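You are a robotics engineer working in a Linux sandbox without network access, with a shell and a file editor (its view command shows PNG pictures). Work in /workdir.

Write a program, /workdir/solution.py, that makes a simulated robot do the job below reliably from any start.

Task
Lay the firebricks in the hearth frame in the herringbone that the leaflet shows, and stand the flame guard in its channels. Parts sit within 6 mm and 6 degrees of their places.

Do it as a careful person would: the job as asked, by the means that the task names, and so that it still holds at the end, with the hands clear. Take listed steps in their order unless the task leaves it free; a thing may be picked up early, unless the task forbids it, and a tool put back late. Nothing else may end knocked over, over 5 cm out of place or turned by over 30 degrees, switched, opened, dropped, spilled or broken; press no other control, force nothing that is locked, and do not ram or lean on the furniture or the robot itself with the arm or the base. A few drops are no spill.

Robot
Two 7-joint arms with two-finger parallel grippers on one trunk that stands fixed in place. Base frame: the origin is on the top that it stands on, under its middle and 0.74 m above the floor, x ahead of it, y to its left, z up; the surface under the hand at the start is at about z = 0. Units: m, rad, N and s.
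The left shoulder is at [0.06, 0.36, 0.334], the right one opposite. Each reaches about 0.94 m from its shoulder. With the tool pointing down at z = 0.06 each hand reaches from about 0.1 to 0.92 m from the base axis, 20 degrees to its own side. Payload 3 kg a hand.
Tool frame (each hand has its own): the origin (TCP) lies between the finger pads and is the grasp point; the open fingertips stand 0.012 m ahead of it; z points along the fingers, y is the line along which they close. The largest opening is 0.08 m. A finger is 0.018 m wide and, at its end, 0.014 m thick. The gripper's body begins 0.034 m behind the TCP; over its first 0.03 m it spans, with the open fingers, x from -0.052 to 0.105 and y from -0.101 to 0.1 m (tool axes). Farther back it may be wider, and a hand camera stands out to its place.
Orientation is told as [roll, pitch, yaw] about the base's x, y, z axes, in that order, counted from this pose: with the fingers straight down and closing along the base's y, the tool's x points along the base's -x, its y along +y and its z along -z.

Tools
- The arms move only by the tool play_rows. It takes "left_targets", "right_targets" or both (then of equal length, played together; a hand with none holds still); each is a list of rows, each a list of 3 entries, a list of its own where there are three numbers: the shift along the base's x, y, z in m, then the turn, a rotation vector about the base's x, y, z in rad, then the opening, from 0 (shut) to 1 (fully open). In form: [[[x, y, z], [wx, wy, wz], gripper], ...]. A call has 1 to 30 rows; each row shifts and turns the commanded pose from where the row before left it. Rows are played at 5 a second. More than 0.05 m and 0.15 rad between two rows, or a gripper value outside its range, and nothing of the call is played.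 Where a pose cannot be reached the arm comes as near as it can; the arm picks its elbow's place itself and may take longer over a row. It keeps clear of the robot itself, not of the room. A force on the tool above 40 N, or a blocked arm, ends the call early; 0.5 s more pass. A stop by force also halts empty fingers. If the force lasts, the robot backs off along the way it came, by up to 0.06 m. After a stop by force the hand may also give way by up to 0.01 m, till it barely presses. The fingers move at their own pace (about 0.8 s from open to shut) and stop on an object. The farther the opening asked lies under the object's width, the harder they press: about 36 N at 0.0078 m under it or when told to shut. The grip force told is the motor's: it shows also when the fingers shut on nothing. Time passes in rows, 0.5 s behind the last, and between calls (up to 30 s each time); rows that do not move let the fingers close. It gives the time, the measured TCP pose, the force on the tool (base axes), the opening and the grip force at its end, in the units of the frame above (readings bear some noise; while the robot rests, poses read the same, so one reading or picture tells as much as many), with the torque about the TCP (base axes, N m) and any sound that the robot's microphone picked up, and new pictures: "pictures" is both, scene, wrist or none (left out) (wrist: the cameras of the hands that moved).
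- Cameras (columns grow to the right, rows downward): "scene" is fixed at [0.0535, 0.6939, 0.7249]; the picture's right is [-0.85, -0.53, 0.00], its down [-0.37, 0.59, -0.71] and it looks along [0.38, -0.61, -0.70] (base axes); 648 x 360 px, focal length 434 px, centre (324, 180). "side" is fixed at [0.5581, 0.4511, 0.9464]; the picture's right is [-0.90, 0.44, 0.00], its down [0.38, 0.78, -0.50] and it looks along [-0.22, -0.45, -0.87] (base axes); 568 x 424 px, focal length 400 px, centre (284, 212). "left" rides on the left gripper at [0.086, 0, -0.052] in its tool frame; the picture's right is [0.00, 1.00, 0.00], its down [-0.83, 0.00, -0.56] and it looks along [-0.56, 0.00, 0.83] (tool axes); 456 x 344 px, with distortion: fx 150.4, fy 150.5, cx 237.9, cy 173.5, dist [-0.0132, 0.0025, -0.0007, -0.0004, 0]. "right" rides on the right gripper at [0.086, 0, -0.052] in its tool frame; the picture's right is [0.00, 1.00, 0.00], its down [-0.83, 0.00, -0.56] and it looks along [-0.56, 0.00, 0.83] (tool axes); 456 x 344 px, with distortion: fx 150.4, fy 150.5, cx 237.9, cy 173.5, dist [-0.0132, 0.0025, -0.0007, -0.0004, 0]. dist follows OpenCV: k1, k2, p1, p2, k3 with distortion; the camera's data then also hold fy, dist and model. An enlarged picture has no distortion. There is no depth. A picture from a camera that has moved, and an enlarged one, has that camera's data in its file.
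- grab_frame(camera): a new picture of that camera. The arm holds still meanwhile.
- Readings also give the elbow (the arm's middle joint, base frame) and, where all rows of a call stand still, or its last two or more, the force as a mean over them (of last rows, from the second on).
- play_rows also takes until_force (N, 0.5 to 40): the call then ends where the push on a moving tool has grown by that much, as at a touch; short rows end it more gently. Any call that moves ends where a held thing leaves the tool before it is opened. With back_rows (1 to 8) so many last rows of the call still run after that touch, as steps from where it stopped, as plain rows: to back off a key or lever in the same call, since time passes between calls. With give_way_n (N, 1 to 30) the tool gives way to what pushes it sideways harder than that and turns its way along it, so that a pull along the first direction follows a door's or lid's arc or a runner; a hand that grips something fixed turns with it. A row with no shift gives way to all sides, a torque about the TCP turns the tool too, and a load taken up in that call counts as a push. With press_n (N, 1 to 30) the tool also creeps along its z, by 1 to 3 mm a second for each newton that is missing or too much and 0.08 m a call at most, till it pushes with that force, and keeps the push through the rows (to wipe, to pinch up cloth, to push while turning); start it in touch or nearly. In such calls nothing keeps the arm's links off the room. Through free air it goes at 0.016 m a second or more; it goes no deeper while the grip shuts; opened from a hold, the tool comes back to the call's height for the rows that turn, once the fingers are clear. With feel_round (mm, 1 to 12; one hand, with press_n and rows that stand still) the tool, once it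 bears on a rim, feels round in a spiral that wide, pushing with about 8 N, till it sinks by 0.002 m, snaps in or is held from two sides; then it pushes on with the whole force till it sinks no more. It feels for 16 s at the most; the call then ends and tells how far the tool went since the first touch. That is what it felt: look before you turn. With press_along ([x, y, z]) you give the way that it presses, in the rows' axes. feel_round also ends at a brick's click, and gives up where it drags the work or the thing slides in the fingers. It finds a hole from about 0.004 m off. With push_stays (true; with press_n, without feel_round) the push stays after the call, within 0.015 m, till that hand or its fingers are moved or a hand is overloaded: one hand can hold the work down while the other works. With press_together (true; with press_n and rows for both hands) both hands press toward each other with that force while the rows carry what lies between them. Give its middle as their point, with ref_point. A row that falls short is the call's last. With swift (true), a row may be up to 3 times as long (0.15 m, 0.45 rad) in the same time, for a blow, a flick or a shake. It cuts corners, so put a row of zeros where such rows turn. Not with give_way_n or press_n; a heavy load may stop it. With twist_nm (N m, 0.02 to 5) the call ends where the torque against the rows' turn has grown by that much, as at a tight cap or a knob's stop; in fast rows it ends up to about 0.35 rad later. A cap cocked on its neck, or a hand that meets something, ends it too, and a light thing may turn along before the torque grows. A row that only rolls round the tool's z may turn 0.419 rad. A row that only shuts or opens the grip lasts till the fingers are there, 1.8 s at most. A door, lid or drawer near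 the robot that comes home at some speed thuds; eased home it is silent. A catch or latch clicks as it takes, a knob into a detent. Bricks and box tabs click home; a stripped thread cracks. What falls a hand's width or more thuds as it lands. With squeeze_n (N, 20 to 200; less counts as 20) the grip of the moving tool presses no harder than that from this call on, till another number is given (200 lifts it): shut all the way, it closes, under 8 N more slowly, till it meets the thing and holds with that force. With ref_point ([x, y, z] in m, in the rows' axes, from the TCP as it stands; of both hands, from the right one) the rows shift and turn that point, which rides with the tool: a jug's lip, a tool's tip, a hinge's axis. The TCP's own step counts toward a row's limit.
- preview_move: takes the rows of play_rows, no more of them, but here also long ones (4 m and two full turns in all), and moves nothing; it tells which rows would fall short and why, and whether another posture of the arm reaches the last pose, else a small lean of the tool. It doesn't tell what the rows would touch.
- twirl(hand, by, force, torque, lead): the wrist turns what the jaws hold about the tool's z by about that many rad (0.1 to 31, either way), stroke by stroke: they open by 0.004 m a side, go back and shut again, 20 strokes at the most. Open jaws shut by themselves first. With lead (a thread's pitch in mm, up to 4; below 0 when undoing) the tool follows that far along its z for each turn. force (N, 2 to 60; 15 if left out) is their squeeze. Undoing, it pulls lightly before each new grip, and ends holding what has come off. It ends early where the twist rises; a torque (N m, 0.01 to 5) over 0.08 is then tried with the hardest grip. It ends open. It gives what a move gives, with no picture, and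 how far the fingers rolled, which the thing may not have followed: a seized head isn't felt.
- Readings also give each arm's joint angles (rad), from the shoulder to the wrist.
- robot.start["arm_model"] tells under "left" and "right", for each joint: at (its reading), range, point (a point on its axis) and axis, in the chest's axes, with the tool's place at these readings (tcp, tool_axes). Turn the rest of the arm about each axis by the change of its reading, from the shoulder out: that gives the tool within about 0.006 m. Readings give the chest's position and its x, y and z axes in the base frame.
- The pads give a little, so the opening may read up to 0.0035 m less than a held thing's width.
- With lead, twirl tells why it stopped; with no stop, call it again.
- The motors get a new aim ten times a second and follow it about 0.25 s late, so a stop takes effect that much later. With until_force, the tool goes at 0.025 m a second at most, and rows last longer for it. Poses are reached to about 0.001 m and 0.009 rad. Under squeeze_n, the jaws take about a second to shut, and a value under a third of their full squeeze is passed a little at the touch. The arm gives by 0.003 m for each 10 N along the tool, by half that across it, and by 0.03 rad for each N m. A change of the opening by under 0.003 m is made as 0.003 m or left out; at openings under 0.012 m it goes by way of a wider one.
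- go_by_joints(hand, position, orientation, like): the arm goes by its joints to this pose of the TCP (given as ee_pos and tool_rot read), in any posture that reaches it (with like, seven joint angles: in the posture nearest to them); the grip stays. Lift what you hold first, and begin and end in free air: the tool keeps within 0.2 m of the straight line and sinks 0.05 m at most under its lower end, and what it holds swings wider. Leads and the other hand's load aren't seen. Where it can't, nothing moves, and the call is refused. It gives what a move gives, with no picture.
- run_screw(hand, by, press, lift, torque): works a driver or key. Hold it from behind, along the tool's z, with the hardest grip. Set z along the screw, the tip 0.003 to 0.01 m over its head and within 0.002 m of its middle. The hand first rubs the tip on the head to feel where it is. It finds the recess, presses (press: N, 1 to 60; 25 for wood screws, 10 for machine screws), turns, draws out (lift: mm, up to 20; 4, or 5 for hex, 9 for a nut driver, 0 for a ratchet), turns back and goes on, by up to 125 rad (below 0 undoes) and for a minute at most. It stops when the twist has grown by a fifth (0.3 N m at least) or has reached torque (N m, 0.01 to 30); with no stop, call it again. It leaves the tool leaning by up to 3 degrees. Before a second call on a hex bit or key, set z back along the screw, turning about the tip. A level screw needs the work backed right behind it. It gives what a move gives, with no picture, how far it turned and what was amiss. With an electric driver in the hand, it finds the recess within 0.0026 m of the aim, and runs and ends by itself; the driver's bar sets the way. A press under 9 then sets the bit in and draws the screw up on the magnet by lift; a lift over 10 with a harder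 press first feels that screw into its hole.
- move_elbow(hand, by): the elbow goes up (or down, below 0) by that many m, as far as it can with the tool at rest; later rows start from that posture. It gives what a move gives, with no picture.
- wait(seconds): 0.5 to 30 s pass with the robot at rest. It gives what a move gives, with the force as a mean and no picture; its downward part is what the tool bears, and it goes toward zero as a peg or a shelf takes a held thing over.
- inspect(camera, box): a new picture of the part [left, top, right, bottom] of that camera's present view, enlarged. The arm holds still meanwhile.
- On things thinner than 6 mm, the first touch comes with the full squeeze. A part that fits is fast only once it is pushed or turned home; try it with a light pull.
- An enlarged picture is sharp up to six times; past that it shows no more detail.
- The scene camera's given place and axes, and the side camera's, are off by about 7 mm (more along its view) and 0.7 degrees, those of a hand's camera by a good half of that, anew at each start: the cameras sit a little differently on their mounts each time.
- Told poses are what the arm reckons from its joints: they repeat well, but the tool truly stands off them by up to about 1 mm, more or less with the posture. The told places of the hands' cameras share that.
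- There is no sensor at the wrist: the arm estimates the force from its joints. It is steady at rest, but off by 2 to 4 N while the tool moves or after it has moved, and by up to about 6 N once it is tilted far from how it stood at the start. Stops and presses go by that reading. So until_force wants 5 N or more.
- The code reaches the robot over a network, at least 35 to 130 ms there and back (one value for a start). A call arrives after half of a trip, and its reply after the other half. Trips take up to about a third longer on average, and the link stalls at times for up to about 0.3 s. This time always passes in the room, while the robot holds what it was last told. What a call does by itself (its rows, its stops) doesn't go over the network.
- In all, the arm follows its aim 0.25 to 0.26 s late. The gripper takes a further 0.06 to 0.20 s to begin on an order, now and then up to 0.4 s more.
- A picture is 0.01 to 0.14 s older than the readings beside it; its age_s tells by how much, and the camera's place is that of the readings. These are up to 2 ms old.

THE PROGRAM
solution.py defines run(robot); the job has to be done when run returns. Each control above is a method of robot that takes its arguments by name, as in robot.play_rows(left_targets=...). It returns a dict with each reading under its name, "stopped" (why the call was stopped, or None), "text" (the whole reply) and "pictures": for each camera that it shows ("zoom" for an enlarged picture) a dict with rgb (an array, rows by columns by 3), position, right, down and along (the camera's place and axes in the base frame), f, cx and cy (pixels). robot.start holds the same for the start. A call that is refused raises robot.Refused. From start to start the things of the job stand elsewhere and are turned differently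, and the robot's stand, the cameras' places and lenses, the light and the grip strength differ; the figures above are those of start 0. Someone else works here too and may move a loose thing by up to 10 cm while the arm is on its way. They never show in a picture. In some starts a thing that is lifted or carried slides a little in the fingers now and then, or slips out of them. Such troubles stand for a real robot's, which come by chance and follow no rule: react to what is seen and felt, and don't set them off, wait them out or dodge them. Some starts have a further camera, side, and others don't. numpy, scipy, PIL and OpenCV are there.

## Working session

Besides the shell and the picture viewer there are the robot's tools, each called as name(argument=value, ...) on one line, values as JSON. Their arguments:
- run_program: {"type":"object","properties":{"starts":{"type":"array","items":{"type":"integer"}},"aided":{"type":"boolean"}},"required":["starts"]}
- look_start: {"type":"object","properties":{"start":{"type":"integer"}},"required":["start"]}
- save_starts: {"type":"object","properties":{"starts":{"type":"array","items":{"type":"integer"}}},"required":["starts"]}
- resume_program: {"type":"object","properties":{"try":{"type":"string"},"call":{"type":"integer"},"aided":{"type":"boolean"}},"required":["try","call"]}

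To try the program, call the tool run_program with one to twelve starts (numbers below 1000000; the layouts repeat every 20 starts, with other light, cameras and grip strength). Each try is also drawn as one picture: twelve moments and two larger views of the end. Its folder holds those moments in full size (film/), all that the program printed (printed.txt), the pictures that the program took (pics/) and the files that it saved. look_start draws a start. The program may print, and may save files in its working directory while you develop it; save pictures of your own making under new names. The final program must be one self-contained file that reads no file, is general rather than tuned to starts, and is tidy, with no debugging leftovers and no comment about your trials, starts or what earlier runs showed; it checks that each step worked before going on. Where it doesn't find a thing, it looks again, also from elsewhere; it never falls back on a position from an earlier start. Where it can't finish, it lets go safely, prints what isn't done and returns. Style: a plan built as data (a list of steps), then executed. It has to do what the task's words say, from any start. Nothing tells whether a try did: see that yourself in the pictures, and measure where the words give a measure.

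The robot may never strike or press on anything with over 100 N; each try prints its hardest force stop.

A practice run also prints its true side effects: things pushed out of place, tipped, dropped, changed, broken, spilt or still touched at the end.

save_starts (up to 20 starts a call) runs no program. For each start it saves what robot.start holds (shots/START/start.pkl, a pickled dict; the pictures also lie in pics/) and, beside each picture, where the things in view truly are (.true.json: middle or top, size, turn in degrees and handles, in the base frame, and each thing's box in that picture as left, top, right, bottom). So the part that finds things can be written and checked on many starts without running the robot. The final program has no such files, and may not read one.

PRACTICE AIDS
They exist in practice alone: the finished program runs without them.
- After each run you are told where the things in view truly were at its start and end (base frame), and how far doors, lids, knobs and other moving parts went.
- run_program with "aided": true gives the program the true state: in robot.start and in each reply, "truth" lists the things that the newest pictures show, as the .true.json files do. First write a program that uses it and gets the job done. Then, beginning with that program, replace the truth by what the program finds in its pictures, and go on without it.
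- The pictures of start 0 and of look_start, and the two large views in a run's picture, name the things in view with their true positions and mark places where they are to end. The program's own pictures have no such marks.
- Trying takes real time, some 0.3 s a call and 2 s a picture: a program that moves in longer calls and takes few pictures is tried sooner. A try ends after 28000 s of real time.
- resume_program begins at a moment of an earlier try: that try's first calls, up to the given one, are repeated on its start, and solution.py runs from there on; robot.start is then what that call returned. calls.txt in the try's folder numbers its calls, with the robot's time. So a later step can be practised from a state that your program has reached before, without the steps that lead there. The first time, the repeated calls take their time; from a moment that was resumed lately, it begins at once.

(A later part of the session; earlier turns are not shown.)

View /workdir/tmp/m.png

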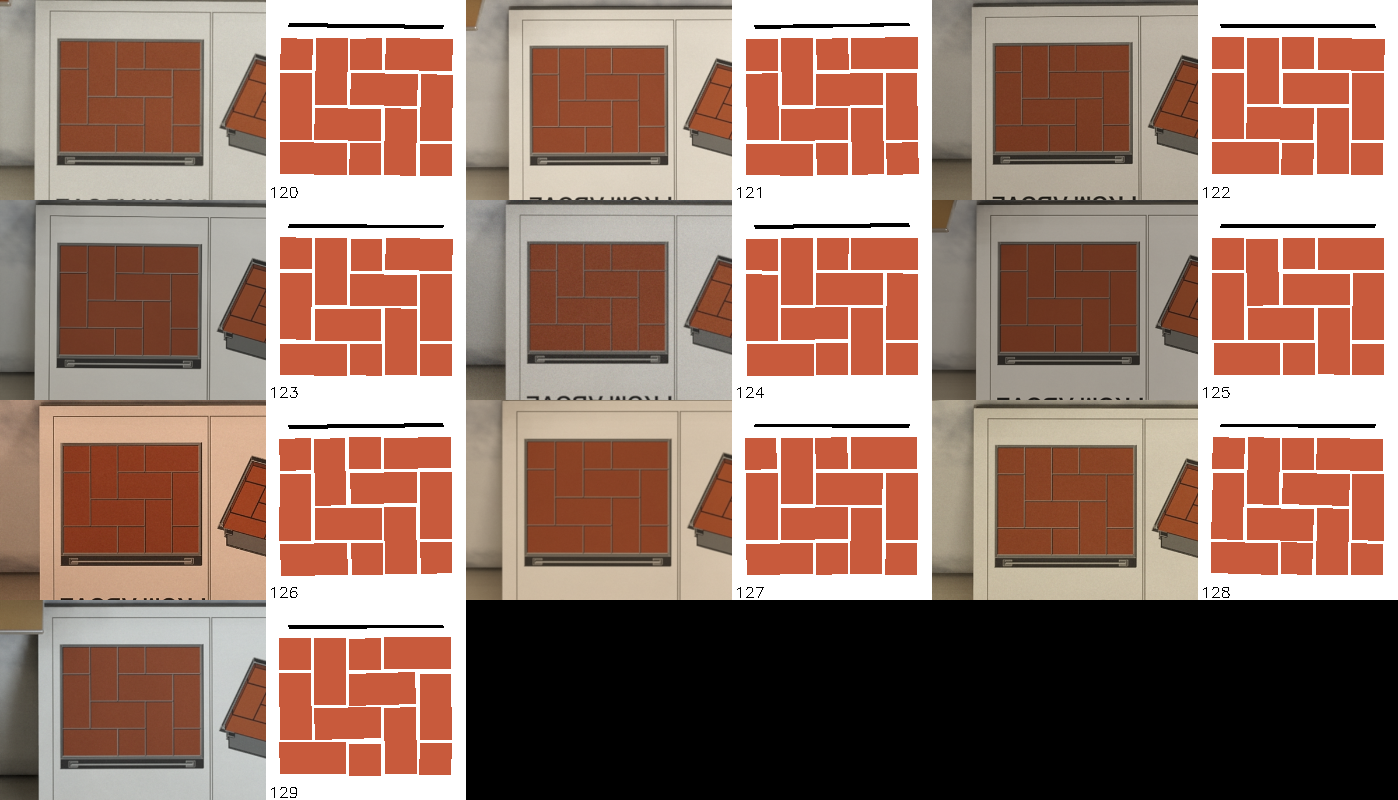

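run_program(starts=[130,131,132,133,134,135,136,137,138,139])

```text
start 130: the program ran to its end; ended at 1078 s after 765 calls; force stops 0; side effects: none; picture: runs/054_start130/film.png
truly, at the start (base frame, m): hearth frame middle [0.327, -0.034, 0.015], turned -176.0 degrees; long firebrick middle [0.342, -0.417, 0.019], turned 94.0 degrees; square firebrick middle [0.434, -0.484, 0.019], turned 44.0 degrees; long firebrick middle [0.345, -0.299, 0.019], turned -90.0 degrees; square firebrick middle [0.221, -0.371, 0.019], turned -37.0 degrees; long firebrick middle [0.229, -0.501, 0.018], turned -120.0 degrees; long firebrick middle [0.205, -0.227, 0.017], turned 134.0 degrees; long firebrick middle [0.345, 0.199, 0.019], turned -90.0 degrees; long firebrick middle [0.303, 0.329, 0.019], turned 41.0 degrees; long firebrick middle [0.211, 0.206, 0.019], turned 44.0 degrees; square firebrick middle [0.546, 0.219, 0.017], turned -138.0 degrees; square firebrick middle [0.432, 0.25, 0.019], turned 83.0 degrees; long firebrick middle [0.507, 0.364, 0.019], turned 88.0 degrees; flame guard middle [0.51, -0.365, 0.038], turned -90.0 degrees; firebrick hearth leaflet middle [0.641, -0.05, 0.133], turned -90.0 degrees; parts board middle [0.375, 0.265, 0.004], turned -90.0 degrees
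truly, at the end (base frame, m): hearth frame middle [0.327, -0.034, 0.015], turned -176.0 degrees; long firebrick middle [0.426, -0.017, 0.015], turned -86.0 degrees; square firebrick middle [0.331, -0.099, 0.015], turned 94.0 degrees; long firebrick middle [0.273, 0.021, 0.015], turned -86.0 degrees; square firebrick middle [0.431, -0.092, 0.015], turned 94.0 degrees; long firebrick middle [0.257, -0.105, 0.015], turned 4.0 degrees; long firebrick middle [0.303, -0.051, 0.015], turned 4.0 degrees; long firebrick middle [0.227, -0.031, 0.015], turned -86.0 degrees; long firebrick middle [0.35, 0.002, 0.015], turned 4.0 degrees; long firebrick middle [0.38, -0.072, 0.015], turned -86.0 degrees; square firebrick middle [0.222, 0.043, 0.015], turned -176.0 degrees; square firebrick middle [0.321, 0.05, 0.015], turned 4.0 degrees; long firebrick middle [0.397, 0.056, 0.015], turned 4.0 degrees; flame guard middle [0.334, -0.139, 0.034], turned 4.0 degrees; parts board middle [0.375, -0.365, 0.017], turned -90.0 degrees
lay brick 8: the right arm finds no way
lay brick 11: the left hand has lost what it held
lay brick 11: the left hand has lost what it held
The hearth is finished.

start 131: the program ran to its end; ended at 825 s after 612 calls; force stops 0; side effects: none; picture: runs/054_start131/film.png
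truly, at the start (base frame, m): hearth frame middle [0.343, -0.041, 0.015], turned -85.0 degrees; long firebrick middle [0.284, -0.486, 0.019], turned 40.0 degrees; square firebrick middle [0.361, -0.381, 0.019], turned -15.0 degrees; long firebrick middle [0.328, -0.273, 0.019], turned -54.0 degrees; square firebrick middle [0.46, -0.39, 0.019], turned -133.0 degrees; long firebrick middle [0.226, -0.394, 0.019], turned 1.0 degrees; long firebrick middle [0.216, -0.257, 0.019], turned -78.0 degrees; long firebrick middle [0.36, 0.192, 0.019], turned -3.0 degrees; long firebrick middle [0.387, 0.369, 0.019], turned 71.0 degrees; long firebrick middle [0.234, 0.215, 0.019], turned -52.0 degrees; square firebrick middle [0.48, 0.297, 0.019], turned -152.0 degrees; square firebrick middle [0.489, 0.382, 0.019], turned 42.0 degrees; long firebrick middle [0.257, 0.331, 0.019], turned -92.0 degrees; flame guard middle [0.51, -0.365, 0.038], turned -90.0 degrees; firebrick hearth leaflet middle [0.641, -0.05, 0.133], turned -90.0 degrees; parts board middle [0.375, -0.365, 0.017], turned -90.0 degrees
truly, at the end (base frame, m): hearth frame middle [0.343, -0.041, 0.015], turned -85.0 degrees; long firebrick middle [0.414, -0.11, 0.015], turned 94.0 degrees; square firebrick middle [0.407, -0.036, 0.015], turned 4.0 degrees; long firebrick middle [0.253, 0.026, 0.015], turned 94.0 degrees; square firebrick middle [0.4, 0.063, 0.015], turned -85.0 degrees; long firebrick middle [0.326, 0.058, 0.015], turned 5.0 degrees; long firebrick middle [0.38, 0.011, 0.015], turned 4.0 degrees; long firebrick middle [0.288, -0.096, 0.015], turned 5.0 degrees; long firebrick middle [0.341, -0.142, 0.015], turned 4.0 degrees; long firebrick middle [0.307, -0.019, 0.015], turned -85.0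 degrees; square firebrick middle [0.267, -0.148, 0.015], turned 94.0 degrees; square firebrick middle [0.259, -0.049, 0.015], turned 4.0 degrees; long firebrick middle [0.36, -0.065, 0.015], turned 95.0 degrees; flame guard middle [0.449, -0.033, 0.034], turned -85.0 degrees; parts board middle [0.375, -0.365, 0.017], turned -90.0 degrees
lay brick 12: the brick is not where it was
lay brick 12: the left hand has lost what it held
lay brick 12: the left hand has lost what it held
The hearth is finished.

start 132: the program ran to its end; ended at 605 s after 486 calls; force stops 0; side effects: none; picture: runs/054_start132/film.png
truly, at the start (base frame, m): hearth frame middle [0.351, -0.074, 0.015], turned -90.0 degrees; long firebrick middle [0.344, -0.482, 0.019], turned -90.0 degrees; square firebrick middle [0.408, -0.447, 0.019], turned 173.0 degrees; long firebrick middle [0.343, -0.35, 0.019], turned -90.0 degrees; square firebrick middle [0.405, -0.368, 0.019], turned -86.0 degrees; long firebrick middle [0.235, -0.552, 0.018], turned 68.0 degrees; long firebrick middle [0.239, -0.301, 0.019], turned 64.0 degrees; long firebrick middle [0.403, 0.209, 0.019], turned 160.0 degrees; long firebrick middle [0.324, 0.311, 0.019], turned -87.0 degrees; long firebrick middle [0.218, 0.216, 0.019], turned 74.0 degrees; square firebrick middle [0.235, 0.321, 0.019], turned -61.0 degrees; square firebrick middle [0.542, 0.192, 0.016], turned 148.0 degrees; long firebrick middle [0.464, 0.352, 0.019], turned -172.0 degrees; flame guard middle [0.509, -0.414, 0.038], turned -90.0 degrees; parts board middle [0.374, -0.415, 0.017], turned -90.0 degrees; firebrick hearth leaflet middle [0.641, -0.1, 0.133], turned -90.0 degrees
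truly, at the end (base frame, m): hearth frame middle [0.351, -0.074, 0.015], turned -90.0 degrees; long firebrick middle [0.341, 0.026, 0.015], turned 0.0 degrees; square firebrick middle [0.266, -0.175, 0.015], turned 180.0 degrees; long firebrick middle [0.367, -0.098, 0.015], turned -90.0 degrees; square firebrick middle [0.417, -0.074, 0.015], turned -90.0 degrees; long firebrick middle [0.417, -0.148, 0.015], turned -90.0 degrees; long firebrick middle [0.391, -0.024, 0.015], turned 0.0 degrees; long firebrick middle [0.292, -0.125, 0.015], turned -179.0 degrees; long firebrick middle [0.342, -0.174, 0.015], turned 180.0 degrees; long firebrick middle [0.315, -0.049, 0.015], turned 90.0 degrees; square firebrick middle [0.417, 0.026, 0.015], turned -90.0 degrees; square firebrick middle [0.266, -0.075, 0.015], turned 90.0 degrees; long firebrick middle [0.266, 0.0, 0.015], turned 90.0 degrees; flame guard middle [0.456, -0.073, 0.034], turned -90.0 degrees; parts board middle [0.373, -0.415, 0.017], turned -90.0 degrees
The hearth is finished.

start 133: the program ran to its end; ended at 770 s after 569 calls; force stops 0; side effects: none; picture: runs/054_start133/film.png
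truly, at the start (base frame, m): hearth frame middle [0.328, -0.034, 0.015], turned 178.0 degrees; long firebrick middle [0.341, -0.441, 0.019], turned -86.0 degrees; square firebrick middle [0.424, -0.419, 0.019], turned -86.0 degrees; long firebrick middle [0.331, -0.309, 0.019], turned -86.0 degrees; square firebrick middle [0.433, -0.327, 0.019], turned -38.0 degrees; long firebrick middle [0.276, -0.48, 0.019], turned 94.0 degrees; long firebrick middle [0.232, -0.282, 0.019], turned 158.0 degrees; long firebrick middle [0.538, 0.273, 0.019], turned 159.0 degrees; long firebrick middle [0.393, 0.247, 0.019], turned -9.0 degrees; long firebrick middle [0.21, 0.233, 0.018], turned -133.0 degrees; square firebrick middle [0.491, 0.171, 0.019], turned 77.0 degrees; square firebrick middle [0.379, 0.386, 0.019], turned 115.0 degrees; long firebrick middle [0.213, 0.356, 0.019], turned -157.0 degrees; flame guard middle [0.501, -0.364, 0.038], turned -86.0 degrees; firebrick hearth leaflet middle [0.641, -0.05, 0.133], turned -90.0 degrees; parts board middle [0.375, 0.265, 0.004], turned -90.0 degrees
truly, at the end (base frame, m): hearth frame middle [0.328, -0.034, 0.015], turned 178.0 degrees; long firebrick middle [0.428, -0.028, 0.015], turned 88.0 degrees; square firebrick middle [0.324, -0.099, 0.015], turned -2.0 degrees; long firebrick middle [0.28, 0.026, 0.015], turned 87.0 degrees; square firebrick middle [0.425, -0.104, 0.015], turned -2.0 degrees; long firebrick middle [0.376, -0.077, 0.015], turned -92.0 degrees; long firebrick middle [0.353, 0.001, 0.015], turned 178.0 degrees; long firebrick middle [0.228, -0.02, 0.015], turned 87.0 degrees; long firebrick middle [0.408, 0.047, 0.015], turned -2.0 degrees; long firebrick middle [0.249, -0.098, 0.015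], turned 177.0 degrees; square firebrick middle [0.332, 0.05, 0.015], turned -3.0 degrees; square firebrick middle [0.232, 0.054, 0.015], turned 88.0 degrees; long firebrick middle [0.301, -0.049, 0.015], turned 178.0 degrees; flame guard middle [0.322, -0.139, 0.034], turned -2.0 degrees; parts board middle [0.365, -0.373, 0.017], turned -86.0 degrees
lay brick 3: the left hand has lost what it held
The hearth is finished.

start 134: the program ran to its end; ended at 775 s after 591 calls; force stops 0; side effects: none; picture: runs/054_start134/film.png
truly, at the start (base frame, m): hearth frame middle [0.396, -0.047, 0.015], turned 178.0 degrees; long firebrick middle [0.345, -0.431, 0.019], turned -90.0 degrees; square firebrick middle [0.436, -0.362, 0.019], turned 105.0 degrees; long firebrick middle [0.345, -0.299, 0.019], turned -90.0 degrees; square firebrick middle [0.444, -0.485, 0.019], turned -174.0 degrees; long firebrick middle [0.207, -0.498, 0.017], turned -62.0 degrees; long firebrick middle [0.209, -0.254, 0.018], turned 89.0 degrees; long firebrick middle [0.338, 0.185, 0.019], turned 116.0 degrees; long firebrick middle [0.312, 0.377, 0.019], turned -6.0 degrees; long firebrick middle [0.211, 0.148, 0.019], turned -81.0 degrees; square firebrick middle [0.49, 0.4, 0.015], turned -146.0 degrees; square firebrick middle [0.502, 0.284, 0.019], turned -60.0 degrees; long firebrick middle [0.212, 0.286, 0.019], turned -150.0 degrees; flame guard middle [0.51, -0.365, 0.038], turned -90.0 degrees; firebrick hearth leaflet middle [0.641, -0.05, 0.133], turned -90.0 degrees; parts board middle [0.341, 0.256, 0.004], turned -96.0 degrees
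truly, at the end (base frame, m): hearth frame middle [0.37, -0.048, 0.015], turned 178.0 degrees; long firebrick middle [0.47, -0.041, 0.015], turned 87.0 degrees; square firebrick middle [0.468, -0.116, 0.015], turned -2.0 degrees; long firebrick middle [0.27, -0.032, 0.015], turned -92.0 degrees; square firebrick middle [0.273, 0.041, 0.015], turned -92.0 degrees; long firebrick middle [0.292, -0.111, 0.015], turned -3.0 degrees; long firebrick middle [0.344, -0.062, 0.015], turned 178.0 degrees; long firebrick middle [0.449, 0.034, 0.015], turned -2.0 degrees; long firebrick middle [0.396, -0.014, 0.015], turned -2.0 degrees; long firebrick middle [0.323, 0.014, 0.015], turned 87.0 degrees; square firebrick middle [0.366, -0.114, 0.015], turned 88.0 degrees; square firebrick middle [0.373, 0.037, 0.015], turned -92.0 degrees; long firebrick middle [0.418, -0.091, 0.015], turned 87.0 degrees; flame guard middle [0.366, -0.154, 0.034], turned -2.0 degrees; parts board middle [0.374, -0.365, 0.017], turned -90.0 degrees
lay brick 4: the right hand has lost what it held
The hearth is finished.

start 135: the program ran to its end; ended at 632 s after 489 calls; force stops 0; side effects: none; picture: runs/054_start135/film.png
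truly, at the start (base frame, m): hearth frame middle [0.291, -0.054, 0.015], turned -92.0 degrees; long firebrick middle [0.329, -0.44, 0.019], turned -94.0 degrees; square firebrick middle [0.443, -0.41, 0.019], turned 144.0 degrees; long firebrick middle [0.338, -0.308, 0.019], turned -94.0 degrees; square firebrick middle [0.411, -0.319, 0.019], turned -142.0 degrees; long firebrick middle [0.262, -0.474, 0.019], turned -92.0 degrees; long firebrick middle [0.253, -0.303, 0.019], turned -94.0 degrees; long firebrick middle [0.313, 0.208, 0.019], turned -56.0 degrees; long firebrick middle [0.33, 0.34, 0.019], turned -87.0 degrees; long firebrick middle [0.228, 0.321, 0.019], turned -177.0 degrees; square firebrick middle [0.484, 0.376, 0.019], turned 150.0 degrees; square firebrick middle [0.399, 0.347, 0.019], turned 63.0 degrees; long firebrick middle [0.531, 0.272, 0.018], turned 162.0 degrees; flame guard middle [0.498, -0.385, 0.038], turned -94.0 degrees; parts board middle [0.363, 0.275, 0.004], turned -87.0 degrees; firebrick hearth leaflet middle [0.641, -0.05, 0.133], turned -90.0 degrees
truly, at the end (base frame, m): hearth frame middle [0.291, -0.054, 0.015], turned -92.0 degrees; long firebrick middle [0.305, -0.079, 0.015], turned -91.0 degrees; square firebrick middle [0.36, 0.044, 0.015], turned 178.0 degrees; long firebrick middle [0.229, -0.102, 0.015], turned 178.0 degrees; square firebrick middle [0.203, -0.151, 0.015], turned 178.0 degrees; long firebrick middle [0.355, -0.129, 0.015], turned -92.0 degrees; long firebrick middle [0.256, -0.028, 0.015], turned -91.0 degrees; long firebrick middle [0.277, -0.154, 0.015], turned -2.0 degrees; long firebrick middle [0.284, 0.047, 0.015], turned 178.0 degrees; long firebrick middle [0.333, -0.005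, 0.015], turned 178.0 degrees; square firebrick middle [0.205, -0.051, 0.015], turned -91.0 degrees; square firebrick middle [0.356, -0.055, 0.015], turned 88.0 degrees; long firebrick middle [0.208, 0.023, 0.015], turned 88.0 degrees; flame guard middle [0.396, -0.056, 0.034], turned -92.0 degrees; parts board middle [0.364, -0.376, 0.017], turned -94.0 degrees
The hearth is finished.

start 136: the program ran to its end; ended at 720 s after 573 calls; force stops 0; side effects: none; picture: runs/054_start136/film.png
truly, at the start (base frame, m): hearth frame middle [0.359, -0.039, 0.015], turned 170.0 degrees; long firebrick middle [0.345, -0.494, 0.019], turned -100.0 degrees; square firebrick middle [0.4, -0.379, 0.019], turned 179.0 degrees; long firebrick middle [0.335, -0.3, 0.019], turned -90.0 degrees; square firebrick middle [0.419, -0.284, 0.019], turned -178.0 degrees; long firebrick middle [0.251, -0.459, 0.019], turned 107.0 degrees; long firebrick middle [0.222, -0.293, 0.019], turned -109.0 degrees; long firebrick middle [0.322, 0.212, 0.019], turned -93.0 degrees; long firebrick middle [0.471, 0.369, 0.019], turned -151.0 degrees; long firebrick middle [0.207, 0.19, 0.019], turned -104.0 degrees; square firebrick middle [0.408, 0.223, 0.019], turned -93.0 degrees; square firebrick middle [0.486, 0.268, 0.019], turned 27.0 degrees; long firebrick middle [0.21, 0.31, 0.019], turned -126.0 degrees; flame guard middle [0.5, -0.365, 0.038], turned -90.0 degrees; parts board middle [0.365, -0.366, 0.017], turned -90.0 degrees; firebrick hearth leaflet middle [0.639, -0.064, 0.133], turned -90.0 degrees
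truly, at the end (base frame, m): hearth frame middle [0.359, -0.039, 0.015], turned 170.0 degrees; long firebrick middle [0.458, -0.048, 0.015], turned 79.0 degrees; square firebrick middle [0.446, -0.122, 0.015], turned -100.0 degrees; long firebrick middle [0.321, 0.029, 0.015], turned -101.0 degrees; square firebrick middle [0.276, 0.063, 0.015], turned 170.0 degrees; long firebrick middle [0.331, -0.05, 0.015], turned 169.0 degrees; long firebrick middle [0.4, -0.086, 0.015], turned -100.0 degrees; long firebrick middle [0.263, -0.01, 0.015], turned -101.0 degrees; long firebrick middle [0.448, 0.031, 0.015], turned 169.0 degrees; long firebrick middle [0.39, -0.008, 0.015], turned 170.0 degrees; square firebrick middle [0.346, -0.103, 0.015], turned -100.0 degrees; square firebrick middle [0.375, 0.044, 0.015], turned 79.0 degrees; long firebrick middle [0.273, -0.09, 0.015], turned -11.0 degrees; flame guard middle [0.34, -0.142, 0.034], turned -11.0 degrees; parts board middle [0.366, -0.366, 0.017], turned -90.0 degrees
lay brick 3: the brick is not where it was
The hearth is finished.

start 137: the program ran to its end; ended at 704 s after 543 calls; force stops 0; side effects: none; picture: runs/054_start137/film.png
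truly, at the start (base frame, m): hearth frame middle [0.382, -0.049, 0.015], turned 86.0 degrees; long firebrick middle [0.319, -0.501, 0.017], turned -23.0 degrees; square firebrick middle [0.41, -0.382, 0.019], turned 51.0 degrees; long firebrick middle [0.284, -0.354, 0.019], turned -90.0 degrees; square firebrick middle [0.461, -0.283, 0.019], turned 178.0 degrees; long firebrick middle [0.21, -0.473, 0.019], turned 96.0 degrees; long firebrick middle [0.229, -0.235, 0.019], turned 178.0 degrees; long firebrick middle [0.31, 0.204, 0.019], turned -96.0 degrees; long firebrick middle [0.527, 0.405, 0.011], turned 175.0 degrees; long firebrick middle [0.32, 0.321, 0.019], turned -72.0 degrees; square firebrick middle [0.214, 0.398, 0.019], turned -74.0 degrees; square firebrick middle [0.397, 0.198, 0.019], turned 167.0 degrees; long firebrick middle [0.468, 0.263, 0.019], turned -95.0 degrees; flame guard middle [0.502, -0.352, 0.038], turned -89.0 degrees; firebrick hearth leaflet middle [0.641, -0.05, 0.133], turned -90.0 degrees; parts board middle [0.367, -0.353, 0.017], turned -89.0 degrees
truly, at the end (base frame, m): hearth frame middle [0.382, -0.048, 0.015], turned 86.0 degrees; long firebrick middle [0.368, -0.022, 0.015], turned 86.0 degrees; square firebrick middle [0.317, -0.045, 0.015], turned 87.0 degrees; long firebrick middle [0.414, -0.076, 0.015], turned -94.0 degrees; square firebrick middle [0.473, 0.045, 0.015], turned 177.0 degrees; long firebrick middle [0.321, 0.03, 0.015], turned 87.0 degrees; long firebrick middle [0.399, 0.051, 0.015], turned 177.0 degrees; long firebrick middle [0.386, -0.149, 0.015], turned 176.0 degrees; long firebrick middle [0.444, -0.003, 0.015], turned 176.0 degrees; long firebrick middle [0.338, -0.096, 0.015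], turned 176.0 degrees; square firebrick middle [0.31, -0.145, 0.015], turned 86.0 degrees; square firebrick middle [0.466, -0.054, 0.015], turned 86.0 degrees; long firebrick middle [0.461, -0.129, 0.015], turned 86.0 degrees; flame guard middle [0.276, -0.041, 0.034], turned -94.0 degrees; parts board middle [0.367, -0.353, 0.017], turned -89.0 degrees
The hearth is finished.

start 138: the program ran to its end; ended at 776 s after 592 calls; force stops 0; side effects: none; picture: runs/054_start138/film.png
truly, at the start (base frame, m): hearth frame middle [0.385, -0.105, 0.015], turned -83.0 degrees; long firebrick middle [0.366, -0.489, 0.019], turned -88.0 degrees; square firebrick middle [0.231, -0.513, 0.019], turned -125.0 degrees; long firebrick middle [0.377, -0.332, 0.019], turned 157.0 degrees; square firebrick middle [0.434, -0.539, 0.017], turned -81.0 degrees; long firebrick middle [0.232, -0.429, 0.019], turned 0.0 degrees; long firebrick middle [0.225, -0.326, 0.019], turned -25.0 degrees; long firebrick middle [0.345, 0.149, 0.019], turned -90.0 degrees; long firebrick middle [0.394, 0.323, 0.019], turned 169.0 degrees; long firebrick middle [0.205, 0.163, 0.018], turned 4.0 degrees; square firebrick middle [0.252, 0.35, 0.018], turned -92.0 degrees; square firebrick middle [0.242, 0.271, 0.019], turned 154.0 degrees; long firebrick middle [0.503, 0.226, 0.019], turned -101.0 degrees; flame guard middle [0.485, -0.401, 0.038], turned -91.0 degrees; parts board middle [0.35, -0.398, 0.017], turned -91.0 degrees; firebrick hearth leaflet middle [0.651, -0.12, 0.133], turned -90.0 degrees
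truly, at the end (base frame, m): hearth frame middle [0.385, -0.105, 0.015], turned -83.0 degrees; long firebrick middle [0.388, -0.206, 0.015], turned 7.0 degrees; square firebrick middle [0.449, -0.096, 0.015], turned -83.0 degrees; long firebrick middle [0.348, -0.084, 0.015], turned -83.0 degrees; square firebrick middle [0.313, -0.216, 0.015], turned -83.0 degrees; long firebrick middle [0.46, -0.17, 0.015], turned 97.0 degrees; long firebrick middle [0.404, -0.13, 0.015], turned 98.0 degrees; long firebrick middle [0.42, -0.05, 0.015], turned -173.0 degrees; long firebrick middle [0.332, -0.163, 0.015], turned -173.0 degrees; long firebrick middle [0.362, -0.008, 0.015], turned 7.0 degrees; square firebrick middle [0.437, 0.003, 0.015], turned -81.0 degrees; square firebrick middle [0.302, -0.117, 0.015], turned 98.0 degrees; long firebrick middle [0.292, -0.042, 0.015], turned -82.0 degrees; flame guard middle [0.49, -0.091, 0.034], turned -83.0 degrees
lay brick 7: the right hand has lost what it held
The hearth is finished.

start 139: the program ran to its end; ended at 1457 s after 1100 calls; force stops 0; side effects: none; picture: runs/054_start139/film.png
truly, at the start (base frame, m): hearth frame middle [0.353, 0.001, 0.015], turned -17.0 degrees; long firebrick middle [0.312, -0.363, 0.019], turned -90.0 degrees; square firebrick middle [0.385, -0.328, 0.019], turned 17.0 degrees; long firebrick middle [0.311, -0.231, 0.019], turned -90.0 degrees; square firebrick middle [0.396, -0.246, 0.019], turned -90.0 degrees; long firebrick middle [0.403, -0.434, 0.018], turned -86.0 degrees; long firebrick middle [0.241, -0.215, 0.019], turned 82.0 degrees; long firebrick middle [0.33, 0.233, 0.019], turned 83.0 degrees; long firebrick middle [0.543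, 0.317, 0.018], turned -117.0 degrees; long firebrick middle [0.334, 0.385, 0.019], turned 105.0 degrees; square firebrick middle [0.43, 0.265, 0.019], turned -90.0 degrees; square firebrick middle [0.445, 0.383, 0.019], turned -106.0 degrees; long firebrick middle [0.211, 0.338, 0.019], turned 13.0 degrees; flame guard middle [0.477, -0.296, 0.038], turned -90.0 degrees; firebrick hearth leaflet middle [0.641, -0.052, 0.133], turned -87.0 degrees; parts board middle [0.342, -0.297, 0.017], turned -90.0 degrees
truly, at the end (base frame, m): hearth frame middle [0.353, 0.001, 0.015], turned -17.0 degrees; long firebrick middle [0.448, -0.036, 0.015], turned -107.0 degrees; square firebrick middle [0.374, 0.064, 0.015], turned -17.0 degrees; long firebrick middle [0.383, 0.008, 0.015], turned -16.0 degrees; square firebrick middle [0.277, 0.092, 0.015], turned -17.0 degrees; long firebrick middle [0.319, 0.053, 0.015], turned 73.0 degrees; long firebrick middle [0.445, 0.044, 0.015], turned 164.0 degrees; long firebrick middle [0.321, -0.026, 0.015], turned -16.0 degrees; long firebrick middle [0.386, -0.071, 0.015], turned 73.0 degrees; long firebrick middle [0.257, 0.02, 0.015], turned 73.0 degrees; square firebrick middle [0.329, -0.081, 0.015], turned -107.0 degrees; square firebrick middle [0.426, -0.108, 0.015], turned 163.0 degrees; long firebrick middle [0.211, 0.338, 0.019], turned 13.0 degrees; flame guard middle [0.384, 0.102, 0.034], turned -17.0 degrees; parts board middle [0.375, 0.315, 0.004], turned -90.0 degrees
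lay brick 1: the frame is not where it was
lay brick 1: the frame is not where it was
lay brick 1: the frame is not where it was
lay brick 1: the frame is not where it was
lay brick 1: the frame is not where it was
lay brick 1: the frame is not where it was
lay brick 1: the frame is not where it was
lay brick 1: the frame is not where it was
lay brick 1: the frame is not where it was
lay brick 1: the frame is not where it was
Not done: lay brick 1, check the hearth
```

```bash
cd /workdir && ls && ls runs/054_start139 && cat runs/054_start139/printed.txt | head -60 && wc -l src/*.py && cat src/h_survey.py
```

```text
build.py
calls.py
devtail.py
drop.sh
dv.py
ed.py
hooks.py
lib0.py
mkres.py
mont.py
pics
rp.py
runs
sc.py
shots
solution.py
src
src_v1
st.py
start0
tmp
truth20.pkl
calls.txt
film
film.png
pics
printed.txt
solution.py
lay brick 1: the frame is not where it was
lay brick 1: the frame is not where it was
lay brick 1: the frame is not where it was
lay brick 1: the frame is not where it was
lay brick 1: the frame is not where it was
lay brick 1: the frame is not where it was
lay brick 1: the frame is not where it was
lay brick 1: the frame is not where it was
lay brick 1: the frame is not where it was
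lay brick 1: the frame is not where it was
Not done: lay brick 1, check the hearth
    32 src/a_head.py
   149 src/b_geom.py
   159 src/c_arm.py
   132 src/d_things.py
   215 src/e_view.py
   264 src/f_find.py
   312 src/g_hand.py
   244 src/h_survey.py
    88 src/hh_worker.py
   304 src/i_bricks.py
   191 src/j_guard.py
    91 src/k_run.py
  2181 total
# ---------------------------------------------------------------------------------- looking round

BOARDS = {"right": 0.28, "left": 0.91}      # about how far from the side wall the parts boards lie
SEARCHES = (FLAT, 0.028, 0.9), (FLAT, 0.028, 0.0), (FLAT, 0.048, 0.0), (ON_SIDE, 0.053, 0.0)       # lie, top's height, least match


def patch(x, y, half_x, half_y):
    return np.array([x, y, 0.02]) + CORNERS * (half_x, half_y, 0)


class Survey:
    """Finds the room and the things in it, and keeps the scene up to date."""

    def __init__(self, scene, left, right):
        self.scene, self.left, self.right = scene, left, right
        self.places, self.leaflet_views = [], []
        self.wall_known = self.frame_known = self.parts_known = self.checked = False
        self.rounds = 0

    def views_from(self, hand, tools, points):
        """Views of the points from each of the tool poses that the hand can get to."""
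        hand.other.park()
        hand.gap, views = MAX_OPENING, []
        for tool in tools:
            if hand.shell.at(tool).gap_to(self.scene.obstacles()) > 0.012 and hand.effort(tool) < np.inf:
                hand.go(tool)
                views += hand.views(points)
        if not views:
            raise Trouble(f"the {hand.side} hand finds no place to look from")
        return views

    def read_leaflet(self):
        hand = self.right
        hand.other.park()
        for x, y in ((0.42, -0.15), (0.38, -0.28), (0.38, 0.0), (0.32, -0.15)):
            hand.go(tool_pose(x, y, 0.27, 0, -0.45))
            wide = hand.look()
            for rough in red_patches(wide)[:3]:
                close = hand.look(wide.at_height(rough, PANEL[:, 2]))
                for corners in red_patches(close)[:1]:
                    places = read_pattern(close, corners)
                    if places:
                        self.places, self.leaflet_views = laying_order(places), [wide]
                        self.scene.leaflet = Body(SHEET, leaflet_pose(close, corners), "mirror")
                        return
        raise Trouble("the leaflet's plan cannot be made out")

    def find_frame(self):
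        scene = self.scene
        y = scene.leaflet.position[1]
        for x, aside, yaw in ((0.35, 0, 0), (0.33, -0.12, 0.6), (0.33, 0.12, -0.3)):
            views = self.views_from(self.right, [aimed_at((x, y + aside, 0), yaw, 0.45, 0.33)], patch(x, y + aside, 0.2, 0.25))
            before = [scene.frame.pose] if self.left.calibrated else []
            guesses = [guess for guess in frame_guesses(views, scene.leaflet.boxes) if all(angle(guess, old) < np.pi / 2 for old in before)]
            self.frame_known = (bool(before) and self.fit_hearth(views, before, (0.005,), 0.8)
                                or self.fit_hearth(views, before + guesses, (0.01, 0.005), 0.65))
            if self.frame_known:
                return
        raise Trouble("the hearth frame is not to be seen")

    def fit_hearth(self, views, guesses, searches, enough):
        """Fits the frame, with the bricks that lie in it, from each guess. Keeps the best fit if its agreement is enough."""
        scene, fits = self.scene, []
        hiders = scene.hiders(scene.frame, *scene.laid.values())
        for guess in guesses:
            frame = Body(FRAME, flat_pose(*guess[:2, 3], 0, yaw_of(guess)), "iron")
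            bricks = [new_brick(brick.cells, frame.pose @ inverse(scene.frame.pose) @ brick.pose) for brick in scene.laid.values()]
            for search in searches:
                spreads = {frame: spread(search / 2, 0.001, 0.003, 3 * search), **dict.fromkeys(bricks, IN_PLACE)}
                fit_edges(views, spreads, hiders, search, frame)
            fits.append([frame, *bricks])
        frame, *bricks = best = max(fits, key=agreement)
        if agreement(best) < enough:
            return False
        scene.frame = frame
        for laid, brick in zip(scene.laid.values(), bricks):
            laid.pose = brick.pose
        return True

    def follow_hearth(self, views):
        if not self.fit_hearth(views, [self.scene.frame.pose], (0.004,), 0.5):
            raise Trouble("the frame is not where it was")

    def frame_views(self, hand, stands):
        frame = self.scene.frame
        x, y, _ = frame.position - hand.arm.shoulder
        tools = [aimed_at(frame.position, np.arctan2(y, x) / 2 + yaw, pitch, 0.25) for yaw, pitch in stands]
        return self.views_from(hand, tools, frame.boxes.corners())

    def calibrate(self, hand):
        """Finds how the hand's camera sits on its mount, and makes sure which way round the frame lies, from views of the frame."""
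        scene, fits = self.scene, []
        views = self.frame_views(hand, ((0.9, 0.35), (0, 0.1), (-0.9, 0.35)))
        stances, hiders = {view.stance: STANCE_ERROR for view in views}, scene.hiders(scene.frame)
        for turn in (np.eye(4), flat_pose(0, 0.012, 0, np.pi)):
            frame = Body(FRAME, flat_pose(*scene.frame.position[:2], 0, yaw_of(scene.frame.pose)) @ turn, "iron")
            for search, more in ((0.012, {}), (0.005, {}), (0.002, stances)):
                fit_edges(views, {frame: ON_TABLE, hand.mount: MOUNT_ERROR, **more}, hiders, search)
            fits.append((frame, hand.mount.pose))
            for correction in (hand.mount, *stances):
                correction.pose = np.eye(4)
        frame, mount = max(fits, key=lambda fit: fit[0].match)
        if frame.match < 0.85 or len(views) < 4:
            raise Trouble(f"the {hand.side} camera's views of the frame do not agree")
        scene.frame, hand.mount.pose, hand.calibrated = frame, mount, True
        if hand is self.right:
            fit_edges(self.leaflet_views + views[::2], {scene.leaflet: spread(0.008, 0.0005, 0.002, 0.03)}, Boxes(), 0.012)

    def find_wall(self):
        for x, y, pitch in ((0.38, -0.34, 0.35), (0.42, -0.30, 0.55), (0.36, -0.30, 0.15)):
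            self.right.other.park()
            self.right.go(aimed_at((x, y, 0), 0, pitch, 0.33))
            wall = find_side_wall(self.right.look())
            if wall:
                self.scene.wall, self.wall_known = wall, True
                return
        raise Trouble("the side wall is not to be seen")

    def board_middle(self, hand):
        return np.array([0.37, self.scene.wall + BOARDS[hand.side], BOARD_TOP])

    def board_views(self, hand):
        """Views of the hand's side of the table; from elsewhere in each round."""
        x, y, _ = self.board_middle(hand)
        inward, height = -np.sign(y) * (0.0, 0.5, 0.25)[self.rounds % 3], (0.0, 0.05, 0.1)[self.rounds % 3]
        tools = [aimed_at((x + ahead, y, 0), inward, pitch, 0.31 + height) for ahead, pitch in ((0.05, 0.55), (-0.01, 0.2))]
        return self.views_from(hand, tools, patch(x, y, 0.17, 0.22))

    def hearth_views(self):
        return self.frame_views(self.right, ((0.5, 0.45), (-0.4, 0.3)))

    def check_bricks(self, views):
        """A brick that is seen not to lie at its place counts as loose again."""
        scene = self.scene
        self.follow_hearth(views)
        for place, brick in list(scene.laid.items()):
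            covered = scene.guard and not scene.guard_stands and scene.guard.boxes.gap_to(brick.boxes) < 0.02
            if not covered and not self.is_seated(views, place, brick):
                del scene.laid[place]
                self.parts_known = False

    def check_hearth(self):
        self.check_bricks(self.hearth_views())
        self.checked = self.scene.guard_stands and len(self.scene.laid) == len(self.places)

    def find_guard(self, areas):
        """Looks for the guard in its holders on a board, and then anywhere.

        Once it has been taken out, a close look tells whether it has dropped back into them or into the channels.
        """
        scene = self.scene
        waiting = None if scene.guard_taken else find_waiting_guard(areas[:2], scene.leaflet.boxes + scene.frame.boxes.grown(0.01))
        scene.guard_waits = waiting is not None
        scene.guard, scene.holders = waiting or (find_fallen_guard(areas, scene.leaflet.boxes), scene.holders)
        if scene.guard_taken and scene.holders:
            with suppress(Trouble):
                hand = self.left if scene.holders.position[1] > 0 else self.right
                scene.guard_waits = self.guard_is_in(hand, scene.holders.pose @ GUARD_IN_POSTS)
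        if scene.guard_taken and not scene.guard_waits:
            with suppress(Trouble):
                self.guard_stands(self.right)

    def find_loose(self, areas):
        """Finds the bricks that are not in place: the plain ones first, so that a doubtful one cannot be counted in their stead."""
        scene = self.scene
        scene.loose = []
        for (lie, top, least_match), (views, area) in itertools.product(SEARCHES, areas):
            known = scene.loose + list(scene.laid.values())
            wanted = {cells: count - sum(brick.cells == cells for brick in known) for cells, count in BRICKS.items()}
            if any(wanted.values()):
                scene.loose += find_bricks(views, wanted, known, scene.hiders(*known), lie, top, area, least_match)

    def find_parts(self):
        """Checks which places are filled, and finds the guard and all bricks that are not in place."""
        scene = self.scene
        right, middle, left = self.board_views(self.right), self.hearth_views(), self.board_views(self.left)
        self.rounds += 1
        y = scene.frame.position[1]
        areas = [(right, (0.10, 0.66, -0.72, y - 0.1)), (left, (0.10, 0.66, y + 0.1, 0.72)), (middle, (0.10, 0.60, y - 0.2, y + 0.2))]
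        if not scene.guard_stands:
            self.find_guard(areas)
        self.check_bricks(middle)
        self.find_loose(areas)
        for place, brick in itertools.product(self.places, list(scene.loose)):
            if (place not in scene.laid and brick.cells == place.cells and distance(brick.pose, scene.frame.pose @ place.pose) < 0.012
                    and self.is_seated(middle, place, brick)):
                scene.loose.remove(brick)
                scene.laid[place] = brick
        self.parts_known = bool(scene.guard) and len(scene.loose) + len(scene.laid) == len(self.places) or self.rounds % 3 == 0

    @staticmethod
    def guard_views(hand, guard):
        """Views of the standing guard's face and of its two ends."""
        hand.other.park()
        hand.gap = MAX_OPENING
        hand.travel([(aimed_at(guard.position, yaw_of(guard.pose) + side * (np.pi / 2 + aside), pitch, 0.2), ())
                     for side in (-1, 1) for aside, pitch in ((0, 0), (0.25, 0.2), (-0.25, 0.2))])
        ends = [apply(guard.pose, CORNERS * (0.02, 0.02, 0.03) + (side * 0.105, 0, 0)) for side in (-1, 1)]
        return [hand.look(points) for points in (guard.boxes.grown(0.01).corners(), *ends)]

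    def measure_guard(self, views):
        """Finds exactly where the guard is, in its holders or elsewhere."""
        scene = self.scene
        if scene.guard_waits:
            scene.guard, scene.holders = fit = fit_in_holders(views, scene.guard.pose, scene.hiders(scene.guard, scene.holders))
        else:
            refit(views, scene.guard, lengthwise(scene.guard), FALLEN / 5, scene.hiders(scene.guard), 0.005)
            fit = [scene.guard]
        if agreement(fit) < 0.7:
            raise Trouble("the guard is not where it was")

    def guard_is_in(self, hand, seat):
        """Looks whether the guard stands at this seat between two posts."""
        scene, guard = self.scene, Body(GUARD, seat, "mirror")
        fit_edges(self.guard_views(hand, guard), {guard: spread(0.0015, 0.001, 0.01, 0.005)}, scene.hiders(scene.guard), 0.003)
        if guard.match * guard.contrast > 0.45 and np.abs(guard.boxes.corners() - GUARD.at(seat).corners()).max() < 0.005:
            scene.guard = guard
        return scene.guard is guard

    def guard_stands(self, hand):
        """Looks whether the guard stands in the frame's channels."""
        self.scene.guard_stands = self.guard_is_in(hand, self.scene.frame.pose @ GUARD_IN_FRAME)
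        return self.scene.guard_stands

    def is_seated(self, views, place, brick):
        """Fits the brick to the views and tells whether it lies flat at its place. One that did before gets the benefit of a doubt."""
        hiders, seat = self.scene.hiders(brick), self.scene.frame.pose @ place.pose
        off = inverse(seat) @ brick.pose
        flat = new_brick(brick.cells, seat @ flat_pose(*off[:2, 3], 0, yaw_of(off)))
        refit(views, flat, [seat], spread(0.001, 0.0004, 0.003, 0.02), hiders, 0.002)
        if flat.match < 0.95:
            x, y, _ = 0.15 * brick.half
            leaning = [seat @ pose((0, 0, lift), lean * axis) for lift, axis in zip((y, x), np.eye(3)) for lean in (0.15, -0.15)]
            for other_poses, margin in (([], 0.2 if place in self.scene.laid else 0.0), (leaning, 0.2)):
                refit(views, brick, other_poses, spread(0.001, 0.002, 0.04, 0.02), hiders, 0.003)
                if brick.match > flat.match + margin and brick.boxes.corners()[:, 2].max() > seat[2, 3] + HALF_HEIGHT + 0.005:
                    return False
        off = inverse(seat) @ flat.pose
        if not is_brick(views, flat, hiders) or np.hypot(*off[:2, 3]) > 0.005 or abs(wrap(yaw_of(off), place.cells * np.pi / 2)) > 0.08:
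            return False
        brick.pose, brick.match, brick.seen = seat @ flat_pose(*off[:2, 3], 0, yaw_of(off)), flat.match, flat.seen
        return True
```

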